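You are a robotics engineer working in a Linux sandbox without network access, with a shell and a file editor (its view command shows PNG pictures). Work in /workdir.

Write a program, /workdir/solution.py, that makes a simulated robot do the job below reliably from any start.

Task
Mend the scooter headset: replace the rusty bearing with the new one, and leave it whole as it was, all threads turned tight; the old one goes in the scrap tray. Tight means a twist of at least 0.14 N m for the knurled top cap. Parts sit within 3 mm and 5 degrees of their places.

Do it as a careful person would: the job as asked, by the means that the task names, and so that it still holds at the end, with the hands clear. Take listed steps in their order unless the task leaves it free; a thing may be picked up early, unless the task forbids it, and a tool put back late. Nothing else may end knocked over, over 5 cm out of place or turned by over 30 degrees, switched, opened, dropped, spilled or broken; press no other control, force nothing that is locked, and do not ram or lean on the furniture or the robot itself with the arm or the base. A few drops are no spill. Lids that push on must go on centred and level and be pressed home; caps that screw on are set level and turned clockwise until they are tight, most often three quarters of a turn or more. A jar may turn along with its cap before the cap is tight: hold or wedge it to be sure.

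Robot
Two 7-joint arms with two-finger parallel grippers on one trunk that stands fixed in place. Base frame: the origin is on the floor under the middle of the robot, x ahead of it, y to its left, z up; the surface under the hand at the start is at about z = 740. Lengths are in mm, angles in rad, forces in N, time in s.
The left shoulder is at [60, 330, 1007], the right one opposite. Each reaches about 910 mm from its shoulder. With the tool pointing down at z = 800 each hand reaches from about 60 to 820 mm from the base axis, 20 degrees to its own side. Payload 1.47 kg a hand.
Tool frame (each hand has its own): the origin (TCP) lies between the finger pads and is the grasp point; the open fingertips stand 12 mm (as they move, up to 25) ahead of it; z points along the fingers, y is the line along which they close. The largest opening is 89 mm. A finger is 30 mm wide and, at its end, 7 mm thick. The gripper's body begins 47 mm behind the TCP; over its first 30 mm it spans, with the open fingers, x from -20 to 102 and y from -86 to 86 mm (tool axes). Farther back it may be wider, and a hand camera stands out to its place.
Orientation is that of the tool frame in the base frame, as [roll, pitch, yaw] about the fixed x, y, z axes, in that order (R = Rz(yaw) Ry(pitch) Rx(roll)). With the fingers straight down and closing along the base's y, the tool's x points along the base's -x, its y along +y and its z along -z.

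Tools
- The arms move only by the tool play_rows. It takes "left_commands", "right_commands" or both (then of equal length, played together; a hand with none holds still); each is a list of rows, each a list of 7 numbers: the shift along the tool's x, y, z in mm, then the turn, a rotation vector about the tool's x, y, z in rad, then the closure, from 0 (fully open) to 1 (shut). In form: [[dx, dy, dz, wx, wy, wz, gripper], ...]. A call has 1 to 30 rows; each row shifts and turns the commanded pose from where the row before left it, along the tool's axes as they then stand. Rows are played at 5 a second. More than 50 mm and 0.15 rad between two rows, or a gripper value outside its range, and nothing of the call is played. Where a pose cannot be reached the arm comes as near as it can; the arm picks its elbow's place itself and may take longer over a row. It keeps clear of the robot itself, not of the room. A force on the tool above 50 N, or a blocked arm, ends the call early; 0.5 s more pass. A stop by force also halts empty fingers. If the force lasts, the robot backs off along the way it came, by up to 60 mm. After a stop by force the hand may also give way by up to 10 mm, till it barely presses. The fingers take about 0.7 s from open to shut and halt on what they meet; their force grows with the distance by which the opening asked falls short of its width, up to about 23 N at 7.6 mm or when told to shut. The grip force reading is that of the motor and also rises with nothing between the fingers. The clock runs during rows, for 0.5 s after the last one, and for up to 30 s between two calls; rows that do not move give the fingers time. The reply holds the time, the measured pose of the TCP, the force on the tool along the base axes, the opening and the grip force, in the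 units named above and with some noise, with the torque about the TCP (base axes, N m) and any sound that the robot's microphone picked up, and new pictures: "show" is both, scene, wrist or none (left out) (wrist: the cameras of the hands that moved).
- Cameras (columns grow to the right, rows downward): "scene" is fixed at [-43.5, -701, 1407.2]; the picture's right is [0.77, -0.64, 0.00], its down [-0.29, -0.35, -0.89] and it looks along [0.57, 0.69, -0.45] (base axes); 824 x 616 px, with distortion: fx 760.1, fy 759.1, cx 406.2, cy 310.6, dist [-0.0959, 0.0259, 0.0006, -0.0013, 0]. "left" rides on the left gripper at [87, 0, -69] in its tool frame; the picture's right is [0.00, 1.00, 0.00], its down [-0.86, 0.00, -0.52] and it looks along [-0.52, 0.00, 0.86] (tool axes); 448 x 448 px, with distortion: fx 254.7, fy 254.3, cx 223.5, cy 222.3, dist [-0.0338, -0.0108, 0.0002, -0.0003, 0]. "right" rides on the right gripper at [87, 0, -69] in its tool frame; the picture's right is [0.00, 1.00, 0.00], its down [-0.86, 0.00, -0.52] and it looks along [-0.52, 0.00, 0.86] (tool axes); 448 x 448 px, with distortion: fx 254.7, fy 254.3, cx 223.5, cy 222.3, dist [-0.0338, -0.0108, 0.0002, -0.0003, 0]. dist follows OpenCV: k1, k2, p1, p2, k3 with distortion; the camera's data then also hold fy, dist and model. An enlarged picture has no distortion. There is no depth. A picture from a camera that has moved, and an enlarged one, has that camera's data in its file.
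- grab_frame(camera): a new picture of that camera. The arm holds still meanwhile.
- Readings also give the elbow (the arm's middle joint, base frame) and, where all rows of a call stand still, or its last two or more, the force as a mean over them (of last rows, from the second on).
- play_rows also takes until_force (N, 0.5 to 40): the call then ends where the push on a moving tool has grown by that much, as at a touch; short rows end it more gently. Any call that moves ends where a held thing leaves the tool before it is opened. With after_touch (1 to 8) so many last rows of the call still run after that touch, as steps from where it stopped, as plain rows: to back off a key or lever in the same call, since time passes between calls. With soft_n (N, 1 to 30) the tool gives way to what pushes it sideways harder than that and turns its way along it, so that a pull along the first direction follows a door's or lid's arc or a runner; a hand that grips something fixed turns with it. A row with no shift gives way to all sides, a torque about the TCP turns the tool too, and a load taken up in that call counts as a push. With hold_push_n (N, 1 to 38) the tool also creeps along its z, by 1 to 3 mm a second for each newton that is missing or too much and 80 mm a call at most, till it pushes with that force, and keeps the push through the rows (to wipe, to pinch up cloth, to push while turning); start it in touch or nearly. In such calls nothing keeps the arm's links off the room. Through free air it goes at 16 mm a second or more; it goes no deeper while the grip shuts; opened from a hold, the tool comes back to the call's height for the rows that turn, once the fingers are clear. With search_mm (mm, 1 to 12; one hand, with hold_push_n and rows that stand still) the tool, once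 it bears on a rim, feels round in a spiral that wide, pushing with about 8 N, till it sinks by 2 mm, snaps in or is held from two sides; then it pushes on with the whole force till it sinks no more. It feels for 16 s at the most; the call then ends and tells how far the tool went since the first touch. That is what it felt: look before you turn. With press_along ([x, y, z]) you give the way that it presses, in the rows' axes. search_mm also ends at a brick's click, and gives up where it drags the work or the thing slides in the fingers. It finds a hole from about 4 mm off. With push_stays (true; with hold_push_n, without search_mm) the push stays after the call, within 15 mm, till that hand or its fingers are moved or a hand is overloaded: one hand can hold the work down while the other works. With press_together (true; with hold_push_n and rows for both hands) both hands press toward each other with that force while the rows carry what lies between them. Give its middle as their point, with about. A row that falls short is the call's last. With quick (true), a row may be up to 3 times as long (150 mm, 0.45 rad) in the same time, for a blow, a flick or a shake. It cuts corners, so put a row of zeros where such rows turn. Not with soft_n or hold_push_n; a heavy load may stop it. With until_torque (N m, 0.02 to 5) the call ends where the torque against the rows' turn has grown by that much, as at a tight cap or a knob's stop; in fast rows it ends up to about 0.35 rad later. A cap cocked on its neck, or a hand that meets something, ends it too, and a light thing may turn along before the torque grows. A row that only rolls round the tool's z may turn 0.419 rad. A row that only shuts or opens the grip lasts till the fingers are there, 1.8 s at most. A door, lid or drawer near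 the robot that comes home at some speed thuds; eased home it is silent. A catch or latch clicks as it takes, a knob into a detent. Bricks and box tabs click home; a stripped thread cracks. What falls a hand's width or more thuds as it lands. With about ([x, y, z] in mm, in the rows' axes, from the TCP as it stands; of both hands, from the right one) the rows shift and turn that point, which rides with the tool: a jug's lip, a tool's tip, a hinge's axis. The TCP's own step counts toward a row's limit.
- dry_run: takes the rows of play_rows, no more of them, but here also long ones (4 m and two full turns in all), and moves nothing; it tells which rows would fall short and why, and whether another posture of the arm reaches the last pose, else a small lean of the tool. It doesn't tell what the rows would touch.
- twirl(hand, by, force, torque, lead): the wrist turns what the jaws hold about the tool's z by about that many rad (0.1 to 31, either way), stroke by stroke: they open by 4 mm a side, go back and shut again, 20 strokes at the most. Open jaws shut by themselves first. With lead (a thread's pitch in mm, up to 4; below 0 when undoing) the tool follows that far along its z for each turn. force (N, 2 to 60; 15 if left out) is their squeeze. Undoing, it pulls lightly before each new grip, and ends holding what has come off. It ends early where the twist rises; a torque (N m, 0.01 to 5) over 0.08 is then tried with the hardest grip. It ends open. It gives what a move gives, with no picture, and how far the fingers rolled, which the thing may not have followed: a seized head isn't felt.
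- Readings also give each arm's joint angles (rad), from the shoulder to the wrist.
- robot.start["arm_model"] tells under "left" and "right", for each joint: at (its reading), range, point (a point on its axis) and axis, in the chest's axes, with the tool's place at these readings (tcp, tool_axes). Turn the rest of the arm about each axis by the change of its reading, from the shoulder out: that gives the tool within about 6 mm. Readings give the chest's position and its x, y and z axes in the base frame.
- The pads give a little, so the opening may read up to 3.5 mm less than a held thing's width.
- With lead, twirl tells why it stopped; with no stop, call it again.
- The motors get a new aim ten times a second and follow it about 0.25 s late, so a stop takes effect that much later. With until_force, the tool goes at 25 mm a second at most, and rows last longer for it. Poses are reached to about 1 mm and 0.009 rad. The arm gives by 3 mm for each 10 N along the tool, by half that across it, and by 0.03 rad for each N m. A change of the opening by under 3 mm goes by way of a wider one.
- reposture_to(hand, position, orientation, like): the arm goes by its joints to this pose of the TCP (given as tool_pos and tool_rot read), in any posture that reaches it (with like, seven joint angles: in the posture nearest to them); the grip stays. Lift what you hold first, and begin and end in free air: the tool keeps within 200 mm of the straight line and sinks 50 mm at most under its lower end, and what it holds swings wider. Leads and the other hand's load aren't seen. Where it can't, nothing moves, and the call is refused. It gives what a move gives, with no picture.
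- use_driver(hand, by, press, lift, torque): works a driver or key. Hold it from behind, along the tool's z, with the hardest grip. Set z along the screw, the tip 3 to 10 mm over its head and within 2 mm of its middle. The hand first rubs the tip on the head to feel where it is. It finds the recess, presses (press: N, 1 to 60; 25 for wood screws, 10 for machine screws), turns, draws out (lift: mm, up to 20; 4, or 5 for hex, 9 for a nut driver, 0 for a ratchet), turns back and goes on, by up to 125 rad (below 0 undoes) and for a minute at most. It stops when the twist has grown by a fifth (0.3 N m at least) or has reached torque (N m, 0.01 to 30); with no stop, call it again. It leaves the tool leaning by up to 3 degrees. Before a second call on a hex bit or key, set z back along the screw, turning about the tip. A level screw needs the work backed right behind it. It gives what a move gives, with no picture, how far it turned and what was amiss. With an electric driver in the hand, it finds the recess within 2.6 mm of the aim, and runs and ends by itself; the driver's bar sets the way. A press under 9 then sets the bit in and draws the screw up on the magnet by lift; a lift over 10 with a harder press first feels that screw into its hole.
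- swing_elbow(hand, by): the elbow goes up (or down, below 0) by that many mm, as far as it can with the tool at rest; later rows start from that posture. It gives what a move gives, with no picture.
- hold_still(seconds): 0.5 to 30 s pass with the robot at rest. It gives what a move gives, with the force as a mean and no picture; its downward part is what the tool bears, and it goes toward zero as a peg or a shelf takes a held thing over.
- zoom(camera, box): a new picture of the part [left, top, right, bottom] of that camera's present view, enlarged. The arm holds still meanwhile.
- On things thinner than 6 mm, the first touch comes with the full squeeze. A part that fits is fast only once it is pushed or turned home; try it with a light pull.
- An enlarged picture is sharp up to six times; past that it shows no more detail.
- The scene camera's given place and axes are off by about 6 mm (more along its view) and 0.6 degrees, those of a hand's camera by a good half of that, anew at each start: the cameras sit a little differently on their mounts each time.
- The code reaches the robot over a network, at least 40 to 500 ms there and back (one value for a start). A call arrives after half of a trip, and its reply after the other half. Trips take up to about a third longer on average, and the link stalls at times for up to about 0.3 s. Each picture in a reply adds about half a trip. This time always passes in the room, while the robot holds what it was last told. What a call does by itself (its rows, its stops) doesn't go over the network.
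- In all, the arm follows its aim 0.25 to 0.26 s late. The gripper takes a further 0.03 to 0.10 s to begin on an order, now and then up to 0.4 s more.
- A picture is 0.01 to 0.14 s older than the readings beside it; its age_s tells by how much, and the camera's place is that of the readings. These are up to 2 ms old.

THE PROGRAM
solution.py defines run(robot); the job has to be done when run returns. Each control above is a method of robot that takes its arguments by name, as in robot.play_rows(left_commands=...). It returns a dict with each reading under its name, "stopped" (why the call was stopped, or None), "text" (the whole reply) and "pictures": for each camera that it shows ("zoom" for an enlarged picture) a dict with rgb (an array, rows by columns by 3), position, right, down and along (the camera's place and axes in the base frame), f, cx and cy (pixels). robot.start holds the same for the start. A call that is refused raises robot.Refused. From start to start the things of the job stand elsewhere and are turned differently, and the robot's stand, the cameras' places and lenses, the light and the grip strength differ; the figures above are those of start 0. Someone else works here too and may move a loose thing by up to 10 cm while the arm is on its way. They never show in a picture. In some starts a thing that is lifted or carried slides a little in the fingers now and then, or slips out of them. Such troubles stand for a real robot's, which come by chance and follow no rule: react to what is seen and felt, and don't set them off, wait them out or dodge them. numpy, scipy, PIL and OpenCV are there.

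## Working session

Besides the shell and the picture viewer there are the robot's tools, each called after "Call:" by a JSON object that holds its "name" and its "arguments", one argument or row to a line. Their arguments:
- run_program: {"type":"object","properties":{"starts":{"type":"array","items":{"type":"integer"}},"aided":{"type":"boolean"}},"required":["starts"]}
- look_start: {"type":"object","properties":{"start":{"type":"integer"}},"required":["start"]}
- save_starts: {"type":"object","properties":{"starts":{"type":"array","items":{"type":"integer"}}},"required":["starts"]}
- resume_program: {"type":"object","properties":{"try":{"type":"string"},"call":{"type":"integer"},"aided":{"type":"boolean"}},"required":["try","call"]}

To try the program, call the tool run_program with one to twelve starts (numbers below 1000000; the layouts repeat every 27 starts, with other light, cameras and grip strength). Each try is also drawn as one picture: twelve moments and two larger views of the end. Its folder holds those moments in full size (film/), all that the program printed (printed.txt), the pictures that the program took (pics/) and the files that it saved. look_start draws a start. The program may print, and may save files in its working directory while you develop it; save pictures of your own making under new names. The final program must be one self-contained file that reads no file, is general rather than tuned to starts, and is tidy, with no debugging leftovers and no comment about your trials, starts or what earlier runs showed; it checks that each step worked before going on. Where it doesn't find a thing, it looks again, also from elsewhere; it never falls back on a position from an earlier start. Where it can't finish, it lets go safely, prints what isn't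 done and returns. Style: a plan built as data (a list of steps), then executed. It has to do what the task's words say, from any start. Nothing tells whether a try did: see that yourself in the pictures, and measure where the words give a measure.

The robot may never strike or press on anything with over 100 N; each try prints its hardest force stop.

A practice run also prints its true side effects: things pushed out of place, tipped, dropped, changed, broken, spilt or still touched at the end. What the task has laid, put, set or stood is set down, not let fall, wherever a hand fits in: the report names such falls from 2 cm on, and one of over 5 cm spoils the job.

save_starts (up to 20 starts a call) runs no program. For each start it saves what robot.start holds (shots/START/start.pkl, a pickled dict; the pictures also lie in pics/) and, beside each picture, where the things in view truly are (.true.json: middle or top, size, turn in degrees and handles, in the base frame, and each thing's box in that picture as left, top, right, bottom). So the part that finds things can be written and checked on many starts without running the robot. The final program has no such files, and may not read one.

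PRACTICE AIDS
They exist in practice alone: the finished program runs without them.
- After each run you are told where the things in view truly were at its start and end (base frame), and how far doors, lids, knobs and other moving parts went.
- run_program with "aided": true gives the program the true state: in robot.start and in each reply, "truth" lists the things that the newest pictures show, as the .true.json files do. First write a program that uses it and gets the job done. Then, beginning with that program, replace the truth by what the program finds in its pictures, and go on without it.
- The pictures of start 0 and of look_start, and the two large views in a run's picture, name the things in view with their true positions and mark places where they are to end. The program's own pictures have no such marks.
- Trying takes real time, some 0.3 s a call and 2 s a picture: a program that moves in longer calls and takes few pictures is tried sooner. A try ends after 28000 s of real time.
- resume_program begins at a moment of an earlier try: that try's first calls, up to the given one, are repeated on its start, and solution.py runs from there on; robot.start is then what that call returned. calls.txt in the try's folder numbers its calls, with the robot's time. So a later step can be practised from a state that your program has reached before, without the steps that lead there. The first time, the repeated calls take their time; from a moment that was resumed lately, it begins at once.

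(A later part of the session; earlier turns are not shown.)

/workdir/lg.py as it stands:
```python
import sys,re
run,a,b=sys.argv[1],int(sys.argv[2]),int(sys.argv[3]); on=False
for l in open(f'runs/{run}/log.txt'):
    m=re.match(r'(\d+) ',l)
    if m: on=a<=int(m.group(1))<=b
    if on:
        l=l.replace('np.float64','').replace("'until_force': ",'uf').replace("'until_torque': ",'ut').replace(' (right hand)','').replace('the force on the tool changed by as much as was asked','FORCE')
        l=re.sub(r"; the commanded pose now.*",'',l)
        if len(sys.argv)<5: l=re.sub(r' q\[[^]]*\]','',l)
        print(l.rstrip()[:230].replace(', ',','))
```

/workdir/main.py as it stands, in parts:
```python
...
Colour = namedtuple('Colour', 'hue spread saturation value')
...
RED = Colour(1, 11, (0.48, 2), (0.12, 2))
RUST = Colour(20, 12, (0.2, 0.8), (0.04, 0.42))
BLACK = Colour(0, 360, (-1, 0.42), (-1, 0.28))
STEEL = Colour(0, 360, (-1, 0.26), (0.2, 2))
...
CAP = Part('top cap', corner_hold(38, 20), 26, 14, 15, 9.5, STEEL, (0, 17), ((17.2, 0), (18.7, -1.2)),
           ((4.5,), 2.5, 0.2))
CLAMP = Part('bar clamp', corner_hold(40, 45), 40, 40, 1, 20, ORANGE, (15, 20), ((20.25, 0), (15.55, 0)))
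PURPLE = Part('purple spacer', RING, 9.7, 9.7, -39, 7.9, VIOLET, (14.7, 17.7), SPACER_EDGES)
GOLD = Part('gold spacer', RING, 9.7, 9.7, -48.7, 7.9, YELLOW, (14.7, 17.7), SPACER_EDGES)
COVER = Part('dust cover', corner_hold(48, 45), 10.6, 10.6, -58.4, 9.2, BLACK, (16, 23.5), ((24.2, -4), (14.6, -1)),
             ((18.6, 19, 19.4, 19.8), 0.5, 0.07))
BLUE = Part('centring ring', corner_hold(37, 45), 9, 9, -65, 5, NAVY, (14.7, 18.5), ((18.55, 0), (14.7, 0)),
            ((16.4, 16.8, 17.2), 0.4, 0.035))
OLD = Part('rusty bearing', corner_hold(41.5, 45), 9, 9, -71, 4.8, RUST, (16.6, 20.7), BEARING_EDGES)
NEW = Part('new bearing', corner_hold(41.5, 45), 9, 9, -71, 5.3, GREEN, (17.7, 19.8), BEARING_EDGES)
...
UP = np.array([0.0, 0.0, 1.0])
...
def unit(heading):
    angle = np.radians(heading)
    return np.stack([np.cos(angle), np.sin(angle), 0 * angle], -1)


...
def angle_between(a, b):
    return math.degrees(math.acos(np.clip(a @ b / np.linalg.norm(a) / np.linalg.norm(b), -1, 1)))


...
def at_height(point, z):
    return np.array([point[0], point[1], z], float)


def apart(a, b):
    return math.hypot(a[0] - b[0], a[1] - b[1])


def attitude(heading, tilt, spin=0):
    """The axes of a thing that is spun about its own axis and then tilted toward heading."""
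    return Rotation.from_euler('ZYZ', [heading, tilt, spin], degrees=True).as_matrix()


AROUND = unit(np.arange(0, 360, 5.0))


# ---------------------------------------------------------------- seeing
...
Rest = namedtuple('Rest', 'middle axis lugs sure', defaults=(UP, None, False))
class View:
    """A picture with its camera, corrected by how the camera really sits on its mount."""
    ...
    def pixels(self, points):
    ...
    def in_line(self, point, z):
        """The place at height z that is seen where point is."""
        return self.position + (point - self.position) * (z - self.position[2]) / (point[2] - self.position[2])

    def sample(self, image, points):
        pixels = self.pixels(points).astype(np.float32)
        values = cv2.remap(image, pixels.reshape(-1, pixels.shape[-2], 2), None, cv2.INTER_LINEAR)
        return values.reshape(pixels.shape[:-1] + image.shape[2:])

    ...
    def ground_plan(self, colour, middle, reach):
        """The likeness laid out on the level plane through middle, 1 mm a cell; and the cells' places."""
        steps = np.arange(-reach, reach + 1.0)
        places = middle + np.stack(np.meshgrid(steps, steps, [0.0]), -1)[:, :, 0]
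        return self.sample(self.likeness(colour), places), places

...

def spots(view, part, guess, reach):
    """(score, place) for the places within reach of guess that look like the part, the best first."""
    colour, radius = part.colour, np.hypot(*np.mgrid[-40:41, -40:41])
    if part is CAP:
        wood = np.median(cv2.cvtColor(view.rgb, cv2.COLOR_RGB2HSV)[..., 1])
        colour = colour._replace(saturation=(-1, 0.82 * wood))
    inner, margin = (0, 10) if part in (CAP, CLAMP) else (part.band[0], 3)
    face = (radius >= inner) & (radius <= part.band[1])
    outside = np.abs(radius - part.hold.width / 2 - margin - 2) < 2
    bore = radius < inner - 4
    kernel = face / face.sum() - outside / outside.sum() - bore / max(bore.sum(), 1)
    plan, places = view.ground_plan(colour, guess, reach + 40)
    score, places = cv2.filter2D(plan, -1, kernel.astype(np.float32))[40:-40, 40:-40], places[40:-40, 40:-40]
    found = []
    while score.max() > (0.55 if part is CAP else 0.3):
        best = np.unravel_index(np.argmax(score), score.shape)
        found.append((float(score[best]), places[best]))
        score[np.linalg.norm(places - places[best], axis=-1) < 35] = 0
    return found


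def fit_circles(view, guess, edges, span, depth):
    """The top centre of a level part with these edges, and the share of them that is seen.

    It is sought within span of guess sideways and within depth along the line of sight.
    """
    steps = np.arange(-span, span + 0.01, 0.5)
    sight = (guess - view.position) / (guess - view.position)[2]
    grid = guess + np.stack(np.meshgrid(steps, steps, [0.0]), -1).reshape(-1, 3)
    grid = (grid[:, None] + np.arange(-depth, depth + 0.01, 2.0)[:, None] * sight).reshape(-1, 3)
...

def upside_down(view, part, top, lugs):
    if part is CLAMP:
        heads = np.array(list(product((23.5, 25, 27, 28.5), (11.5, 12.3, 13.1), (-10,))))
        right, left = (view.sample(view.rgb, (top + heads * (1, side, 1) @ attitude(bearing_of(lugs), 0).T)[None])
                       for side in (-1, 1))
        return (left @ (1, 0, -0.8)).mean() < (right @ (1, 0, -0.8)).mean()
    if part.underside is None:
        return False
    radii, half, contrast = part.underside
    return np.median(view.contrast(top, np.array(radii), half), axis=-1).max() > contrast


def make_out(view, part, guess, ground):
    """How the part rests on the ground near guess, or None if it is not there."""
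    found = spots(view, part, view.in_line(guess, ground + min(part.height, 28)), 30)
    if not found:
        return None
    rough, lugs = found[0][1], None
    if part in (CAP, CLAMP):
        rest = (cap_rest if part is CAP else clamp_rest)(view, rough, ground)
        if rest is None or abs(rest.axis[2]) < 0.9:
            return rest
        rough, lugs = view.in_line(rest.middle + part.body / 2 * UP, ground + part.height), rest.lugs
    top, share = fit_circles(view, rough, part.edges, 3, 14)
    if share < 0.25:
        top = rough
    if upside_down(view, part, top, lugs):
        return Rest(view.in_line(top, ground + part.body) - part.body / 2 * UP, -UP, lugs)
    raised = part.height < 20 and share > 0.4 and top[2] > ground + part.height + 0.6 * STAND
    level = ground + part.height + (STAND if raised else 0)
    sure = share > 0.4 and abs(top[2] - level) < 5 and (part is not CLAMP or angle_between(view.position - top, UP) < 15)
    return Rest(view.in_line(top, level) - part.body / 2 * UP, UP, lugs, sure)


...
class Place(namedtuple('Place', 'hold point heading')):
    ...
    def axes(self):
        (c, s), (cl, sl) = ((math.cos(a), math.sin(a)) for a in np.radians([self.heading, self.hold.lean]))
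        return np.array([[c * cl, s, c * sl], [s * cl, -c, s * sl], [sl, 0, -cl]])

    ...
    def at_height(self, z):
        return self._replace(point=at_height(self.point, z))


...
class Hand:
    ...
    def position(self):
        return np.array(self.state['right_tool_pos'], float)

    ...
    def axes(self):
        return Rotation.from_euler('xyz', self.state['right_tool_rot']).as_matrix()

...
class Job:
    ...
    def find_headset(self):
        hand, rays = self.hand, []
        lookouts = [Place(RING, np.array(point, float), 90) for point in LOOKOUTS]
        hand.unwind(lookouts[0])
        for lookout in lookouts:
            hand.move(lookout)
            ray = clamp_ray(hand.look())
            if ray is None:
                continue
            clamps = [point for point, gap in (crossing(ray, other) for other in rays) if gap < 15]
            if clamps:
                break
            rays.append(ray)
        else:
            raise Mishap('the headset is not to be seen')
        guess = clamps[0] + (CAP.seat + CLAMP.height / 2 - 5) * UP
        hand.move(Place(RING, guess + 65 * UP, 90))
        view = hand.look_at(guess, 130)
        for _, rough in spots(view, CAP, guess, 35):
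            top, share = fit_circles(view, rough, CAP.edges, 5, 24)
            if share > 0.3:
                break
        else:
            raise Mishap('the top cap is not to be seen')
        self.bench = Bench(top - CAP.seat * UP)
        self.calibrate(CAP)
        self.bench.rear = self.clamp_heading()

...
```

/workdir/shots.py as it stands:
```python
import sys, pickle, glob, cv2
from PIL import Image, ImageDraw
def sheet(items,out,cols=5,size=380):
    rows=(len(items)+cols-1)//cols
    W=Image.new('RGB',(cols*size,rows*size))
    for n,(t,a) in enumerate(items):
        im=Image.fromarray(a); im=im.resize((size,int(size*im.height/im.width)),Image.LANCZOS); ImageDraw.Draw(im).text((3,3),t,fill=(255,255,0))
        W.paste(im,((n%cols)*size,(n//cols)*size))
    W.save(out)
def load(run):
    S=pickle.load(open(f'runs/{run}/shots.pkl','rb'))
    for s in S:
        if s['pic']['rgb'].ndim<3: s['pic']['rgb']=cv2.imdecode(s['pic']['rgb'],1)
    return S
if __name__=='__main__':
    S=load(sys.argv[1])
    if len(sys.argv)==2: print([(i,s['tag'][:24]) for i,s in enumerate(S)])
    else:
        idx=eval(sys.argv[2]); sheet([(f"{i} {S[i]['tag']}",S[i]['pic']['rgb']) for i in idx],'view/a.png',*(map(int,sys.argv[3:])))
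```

```bash
cd /workdir
python3 lg.py 021_start110 336 340 | cut -c1-220; cat > t14.py <<'E'
import sys,glob,pickle,numpy as np,cv2
from shots import load
import main as m
from main import *
NAMES = {CAP: 'knurled top cap', CLAMP: 'orange bar clamp', PURPLE: 'purple headset spacer', GOLD: 'gold headset spacer', COVER: 'black dust cover', BLUE: 'blue centring ring', OLD: 'rusty bearing', NEW: 'new bearing'}
def cases(runs):
    for r in runs:
        for i,s in enumerate(load(r)):
            if s['truth'] and s['tag'].startswith('inspect'): yield r,i,s,{t['name']:t for t in s['truth']}
if __name__=='__main__':
  runs=[p.split('/')[1] for p in sorted(glob.glob('runs/021_*'))]
  for part in (OLD,COVER):
    rows=[]
    for r,i,s,T in cases(runs):
        t=T.get(NAMES[part])
        if not t or t['centre'][2]>780: continue
        v=View(s['pic'],s['mount']); c=np.array(t['centre'])+4.5*UP; px=v.pixels(c)
        if px.min()<30 or px.max()>v.rgb.shape[0]-30: continue
        hsv=cv2.cvtColor(cv2.blur(v.rgb,(2,2)),cv2.COLOR_RGB2HSV)
        f=lambda rad: np.median(v.sample(hsv,(c+rad*AROUND)[None])[0],0)
        rows.append((r[-3:],i,f(np.mean(part.band)),f(8),f(part.hold.width/2+5),np.median(hsv[...,2])))
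    print(part.name,len(rows))
    for x in rows[::max(1,len(rows)//14)]: print(x[0],x[1],*[np.round(a,2) for a in x[2:]])
E
python3 t14.py
```

```text
336 t612.3 lift_off:rusty<pull_off:rusty 21 {uf8} p[469.8,8.3,1100.8] h90.4 w41.1 F[-0.37,0.08,-0.19] T-0.01
338 t617.4 scrap:rusty 21  p[460.0,158.2,867.6] h9.7 w0.0 F[0.36,0.17,-0.29] T0.0 ['stopped in row 21: the held thing left the tool; the commanded pose is now the measured one']
!!! the rusty bearing slipped in the fingers
339 t619.0 recover:rusty 3  p[460.0,158.2,867.9] h9.8 w59.1 F[-0.03,-0.04,0.2] T-0.03
340 t621.5 recover:rusty 9 {uf10} p[460.0,158.1,896.8] h9.8 w59.1 F[0.07,-0.04,0.14] T-0.02
rusty bearing 46
100 44 [19.63  0.57  0.29] [3.81 0.78 0.39] [3.67 0.77 0.43] 0.5
100 64 [19.84  0.56  0.3 ] [3.95 0.77 0.42] [3.73 0.77 0.45] 0.53
100 84 [20.13  0.58  0.29] [3.81 0.78 0.39] [3.61 0.77 0.42] 0.49
103 48 [169.72   0.56   0.19] [122.09   0.21   0.28] [176.78   0.62   0.22] 0.35
106 53 [16.24  0.64  0.36] [4.05 0.72 0.46] [4.03 0.74 0.5 ] 0.55
108 64 [13.82  0.68  0.34] [4.45 0.79 0.41] [4.4  0.79 0.44] 0.52
110 37 [21.85  0.57  0.19] [5.29 0.71 0.37] [4.46 0.71 0.4 ] 0.44
110 40 [20.31  0.6   0.22] [5.36 0.7  0.4 ] [4.37 0.7  0.43] 0.48
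111 39 [23.64  0.58  0.3 ] [32.21  0.48  0.43] [30.85  0.5   0.38] 0.57
111 60 [22.56  0.57  0.29] [32.49  0.47  0.39] [29.79  0.5   0.33] 0.43
111 63 [21.7   0.59  0.29] [32.34  0.47  0.46] [32.37  0.47  0.49] 0.48
111 66 [23.17  0.61  0.28] [32.4   0.49  0.37] [25.15  0.61  0.35] 0.53
111 85 [19.66  0.66  0.21] [31.61  0.48  0.41] [31.98  0.48  0.45] 0.44
111 88 [19.93  0.63  0.23] [31.58  0.48  0.41] [31.79  0.49  0.43] 0.42
111 91 [19.64  0.65  0.26] [31.71  0.48  0.49] [31.62  0.48  0.5 ] 0.49
111 102 [20.62  0.66  0.29] [31.59  0.47  0.45] [32.43  0.48  0.49] 0.51
dust cover 32
100 28 [79.23  0.1   0.1 ] [36.32  0.41  0.24] [35.96  0.41  0.39] 0.43
100 43 [36.58  0.1   0.11] [38.54  0.37  0.33] [36.99  0.39  0.51] 0.49
100 63 [35.67  0.1   0.11] [38.69  0.38  0.32] [36.89  0.39  0.52] 0.5
100 83 [32.49  0.1   0.13] [38.5   0.36  0.37] [36.9   0.39  0.57] 0.55
103 28 [27.53  0.17  0.11] [31.86  0.46  0.29] [31.73  0.46  0.49] 0.51
103 48 [26.63  0.18  0.14] [33.69  0.43  0.29] [33.07  0.45  0.54] 0.35
104 32 [84.28  0.09  0.13] [33.85  0.39  0.39] [34.06  0.4   0.57] 0.6
105 31 [29.18  0.19  0.14] [31.62  0.46  0.51] [32.24  0.48  0.71] 0.76
105 34 [30.41  0.17  0.16] [31.57  0.46  0.61] [32.29  0.47  0.76] 0.77
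106 28 [27.57  0.17  0.11] [31.27  0.47  0.31] [30.57  0.49  0.51] 0.51
106 46 [24.4   0.17  0.1 ] [31.3   0.46  0.4 ] [32.09  0.47  0.51] 0.54
107 43 [24.    0.21  0.09] [32.26  0.46  0.32] [32.19  0.47  0.5 ] 0.47
108 32 [37.65  0.11  0.11] [34.    0.41  0.48] [33.81  0.43  0.58] 0.55
110 31 [51.44  0.1   0.12] [34.99  0.42  0.41] [34.38  0.44  0.57] 0.59
111 30 [29.19  0.2   0.1 ] [32.89  0.47  0.34] [32.64  0.47  0.48] 0.53
111 41 [27.5   0.21  0.1 ] [33.04  0.49  0.28] [32.1   0.47  0.46] 0.5
```

```bash
cd /workdir && python3 - <<'E'
s=open('/workdir/main.py').read()
def rep(a,b,n=1):
    global s
    assert s.count(a)==n,(a,s.count(a))
    s=s.replace(a,b)
def between(a,b,new):
    global s
    i=s.index(a); j=s.index(b,i); s=s[:i]+new+s[j:]

# ---- seeing
rep("RUST = Colour(20, 12, (0.2, 0.8), (0.04, 0.42))","RUST = Colour(19, 8.5, (0.2, 0.8), (0.04, 0.45))")
between("def spots(view, part, guess, reach):","def fit_circles(",'''def bare_steel(view):
    """The colour of steel, as it is told from the wood in this picture."""
    wood = np.median(cv2.cvtColor(view.rgb, cv2.COLOR_RGB2HSV)[..., 1])
    return STEEL._replace(saturation=(-1, 0.82 * wood))


def peaks(view, colour, guess, reach, face, around, least):
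    """The places within reach of guess that have the colour on the face and not around it, the best first."""
    kernel = face / face.sum() - sum(area / area.sum() for area in around if area.any())
    plan, places = view.ground_plan(colour, guess, reach + 40)
    score, places = cv2.filter2D(plan, -1, kernel.astype(np.float32))[40:-40, 40:-40], places[40:-40, 40:-40]
    found = []
    while score.max() > least:
        found.append(places[np.unravel_index(np.argmax(score), score.shape)])
        score[np.linalg.norm(places - found[-1], axis=-1) < 35] = 0
    return found


def spots(view, part, guess, reach):
    """The places that look like the part from above."""
    inner, margin = (0, 12) if part in (CAP, CLAMP) else (part.band[0], 5)
    colour, least = (bare_steel(view), 0.55) if part is CAP else (part.colour, 0.3)
    around = (np.abs(RADIUS - part.hold.width / 2 - margin) < 2, RADIUS < inner - 4)
    return peaks(view, colour, guess, reach, (RADIUS >= inner) & (RADIUS <= part.band[1]), around, least)


def rim_colour(view, ring):
    return bare_steel(view) if ring is NEW else ring.colour


def patches(view, ring, guess, reach):
    """The places that look like the ring in any attitude."""
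    radius = ring.hold.width / 2
    return peaks(view, rim_colour(view, ring), guess, reach, RADIUS < radius, (np.abs(RADIUS - radius - 9) < 4,) * 2, 0.13)


''')
rep("AROUND = unit(np.arange(0, 360, 5.0))\n","AROUND = unit(np.arange(0, 360, 5.0))\nRADIUS = np.hypot(*np.mgrid[-40:41, -40:41])\n")
rep("def upside_down(view, part, top, lugs):",'''def rim_rest(view, ring, guess, ground):
    """How a ring near guess stands on its rim or leans steeply; or None."""
    width = ring.hold.width
    for rough in patches(view, ring, view.in_line(guess, ground + width / 2), 35):
        plan, places = view.ground_plan(rim_colour(view, ring), rough, 40)
        points = places[(plan > 0.4) & (RADIUS < width / 2 + 7)][:, :2]
        ways = np.linalg.svd(points - points.mean(0), full_matrices=False)[2]
        low, high = np.percentile(points @ ways.T, (1, 99), axis=0)
        length, breadth = high - low
        if -12 < length - width < 5 and breadth < 0.8 * width:
            return Rest(at_height((low + high) / 2 @ ways, ground + width / 2), at_height(ways[1], 0))
    return None


def upside_down(view, part, top, lugs):''')
rep('''    if not found:
        return None
    rough, lugs = found[0][1], None
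''','''    if not found:
        return None if part in (CAP, CLAMP) else rim_rest(view, part, guess, ground)
    rough, lugs = found[0], None
''')
rep("for _, rough in spots(view, CAP, guess, 35):","for rough in spots(view, CAP, guess, 35):")
open('/workdir/main.py','w').write(s)
E
cat > t15.py <<'E'
from t14 import *
import collections
runs=[p.split('/')[1] for p in sorted(glob.glob('runs/021_*'))] if len(sys.argv)<2 else [p.split('/')[1] for p in sorted(glob.glob(f'runs/{sys.argv[1]}*'))]
R=collections.defaultdict(lambda:[0,0,0,0,0,0]); miss=[]
for r,i,s,T in cases(runs):
    v=View(s['pic'],s['mount'])
    if 'likely' in s['tag']:
        if i%3: continue
        c=v.position+v.axes[:,2]*(760-v.position[2])/v.axes[2,2]
        for part in NAMES:
            g=at_height(c,752+min(part.height,22)); f=spots(v,part,g,230); p=[] if part in(CAP,CLAMP) else patches(v,part,g,230)
            t=T.get(NAMES[part]); R[part.name][0]+=1
            ok=lambda x: t and apart(x,t['centre'])<20
            R[part.name][1]+=sum(not ok(x) for x in f); R[part.name][2]+=sum(not ok(x) for x in p)
            if t and t['centre'][2]<785:
                px=v.pixels(np.array(t['centre']))
                if px.min()>40 and px.max()<v.rgb.shape[0]-40:
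                    R[part.name][3]+=1; a,b=any(map(ok,f)),any(map(ok,p)); R[part.name][4]+=a; R[part.name][5]+=b
                    if not(a or b): miss.append((r[-3:],i,part.name[:6]))
    else:
        part=next(p for p in NAMES if s['tag'].split(':')[1].split('<')[0]==p.name.split()[0]); t=T.get(NAMES[part])
        c=v.position+v.axes[:,2]*(752+part.height-v.position[2])/v.axes[2,2]
        rest=make_out(v,part,c,752)
        near=t and t['centre'][2]<785 and apart(t['centre'],c)<30
        if (rest is None and near) or (rest and (not t or apart(rest.middle,t['centre'])>7 or abs(angle_between(rest.axis,UP)-t['tilt'])>10 and not(t['tilt']==180 and part.underside is None and part is not CLAMP))) :
            print(r[-3:],i,part.name,rest and (np.round(rest.middle),np.round(rest.axis,1),rest.sure),t and (t['centre'],t['tilt']))
print('pics, false spots, false patches, present, by spots, by patches');[print(k,v) for k,v in R.items()];print(miss)
E
timeout 570 python3 t15.py
```

```text
104 32 dust cover (array([470.,  48., 776.]), array([0.2, 1. , 0. ]), False) ([470.0, 46.0, 757.0], 0)
105 55 dust cover (array([ 417., -303.,  776.]), array([0.6, 0.8, 0. ]), False) ([418.0, -305.0, 757.0], 0)
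pics, false spots, false patches, present, by spots, by patches
top cap [85, 201, 0, 5, 5, 0]
bar clamp [85, 5, 0, 4, 4, 0]
purple spacer [85, 0, 0, 4, 4, 4]
gold spacer [85, 0, 12, 4, 4, 4]
dust cover [85, 0, 409, 6, 6, 6]
centring ring [85, 0, 2, 4, 4, 4]
rusty bearing [85, 1, 234, 14, 13, 13]
new bearing [85, 0, 262, 10, 8, 10]
[('103', 48, 'rusty ')]
```

```bash
cd /workdir && ls -la && wc -l main.py dev.py inject.py
```

```text
total 105668
drwxr-xr-x  7 agent agent      4096 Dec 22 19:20 .
drwxr-xr-x 22 root  root       4096 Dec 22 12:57 ..
-rw-r--r--  1 agent agent      4080 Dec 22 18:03 dev.py
-rw-r--r--  1 agent agent      1186 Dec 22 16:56 drops.py
-rw-r--r--  1 agent agent     42002 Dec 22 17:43 fallback_v2.py
-rw-r--r--  1 agent agent 107587319 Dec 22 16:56 falls.pkl
-rw-r--r--  1 agent agent      1852 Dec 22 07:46 geo.py
-rw-r--r--  1 agent agent      2228 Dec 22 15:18 ik.py
-rw-r--r--  1 agent agent      2442 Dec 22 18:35 inject.py
-rw-r--r--  1 agent agent       554 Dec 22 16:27 lg.py
-rw-r--r--  1 agent agent      4972 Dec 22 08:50 lib0.py
-rw-r--r--  1 agent agent     70151 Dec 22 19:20 main.py
-rw-r--r--  1 agent agent     40759 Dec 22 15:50 main_v1.py
-rw-r--r--  1 agent agent     41873 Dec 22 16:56 main_v2.py
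-rw-r--r--  1 agent agent     68772 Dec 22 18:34 main_v3_ok.py
-rw-r--r--  1 agent agent       520 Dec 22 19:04 mix.py
-rw-r--r--  1 agent agent       596 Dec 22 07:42 mont.py
-rw-r--r--  1 agent agent       946 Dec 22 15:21 mounts.pkl
-rw-r--r--  1 agent agent      6435 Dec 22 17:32 p3.py
drwxr-xr-x  2 agent agent      4096 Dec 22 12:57 pics
-rw-r--r--  1 agent agent     12635 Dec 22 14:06 proto.py
drwxr-xr-x 70 agent agent      4096 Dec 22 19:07 runs
-rw-r--r--  1 agent agent      2365 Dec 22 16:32 scen_drop.py
drwxr-xr-x 32 agent agent      4096 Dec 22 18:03 shots
-rw-r--r--  1 agent agent       880 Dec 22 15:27 shots.py
-rw-r--r--  1 agent agent     74404 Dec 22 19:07 solution.py
drwxr-xr-x  3 agent agent      4096 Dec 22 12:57 start0
-rw-r--r--  1 agent agent       663 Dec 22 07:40 summ.py
-rw-r--r--  1 agent agent       991 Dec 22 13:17 t1.py
-rw-r--r--  1 agent agent      1018 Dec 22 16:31 t10.py
-rw-r--r--  1 agent agent      1394 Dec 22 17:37 t11.py
-rw-r--r--  1 agent agent      1028 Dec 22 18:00 t12.py
-rw-r--r--  1 agent agent      1493 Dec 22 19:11 t13.py
-rw-r--r--  1 agent agent      1253 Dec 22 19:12 t14.py
-rw-r--r--  1 agent agent      1911 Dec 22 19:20 t15.py
-rw-r--r--  1 agent agent       654 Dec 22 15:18 t2.py
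-rw-r--r--  1 agent agent      1644 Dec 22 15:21 t3.py
-rw-r--r--  1 agent agent      1424 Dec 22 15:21 t4.py
-rw-r--r--  1 agent agent      1105 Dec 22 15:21 t5.py
-rw-r--r--  1 agent agent      1143 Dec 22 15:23 t6.py
-rw-r--r--  1 agent agent      1368 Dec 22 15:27 t7.py
-rw-r--r--  1 agent agent      1523 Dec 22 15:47 t8.py
-rw-r--r--  1 agent agent      1504 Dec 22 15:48 t9.py
-rw-r--r--  1 agent agent      1552 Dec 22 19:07 tour.py
-rw-r--r--  1 agent agent     21946 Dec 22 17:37 v3a.py
-rw-r--r--  1 agent agent     46451 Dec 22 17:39 v3b.py
drwxr-xr-x  2 agent agent      4096 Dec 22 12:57 view
-rw-r--r--  1 agent agent      4774 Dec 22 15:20 vis.py
 1437 main.py
   66 dev.py
   43 inject.py
 1546 total
# notes (mm)
board top 752; steerer top 1057; cap 1046-1072 (head 14, D38, pitch 1, free after ~3.5 turns), clamp 1018-1058 D40 lugs -y,
purple 1008.5-1018 D36, gold 998.7-1008.5, cover 988-999 D48, blue 983-992 D37, bearing 977-986 D42; new bearing on stand foot 762; tray floor 756, rim 777, 130x100
right arm does all, tool(heading,45) camera up, sharp pad corner at tool (-15,0,tip(w)); left wall ~Y0+530 (left forearm bulges ~130)
opening only w+12 gives a harmless 'held thing left the tool' stop later; w+18 fine
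main.py = program, dev.py = debug harness; cat both > solution.py for tests
```

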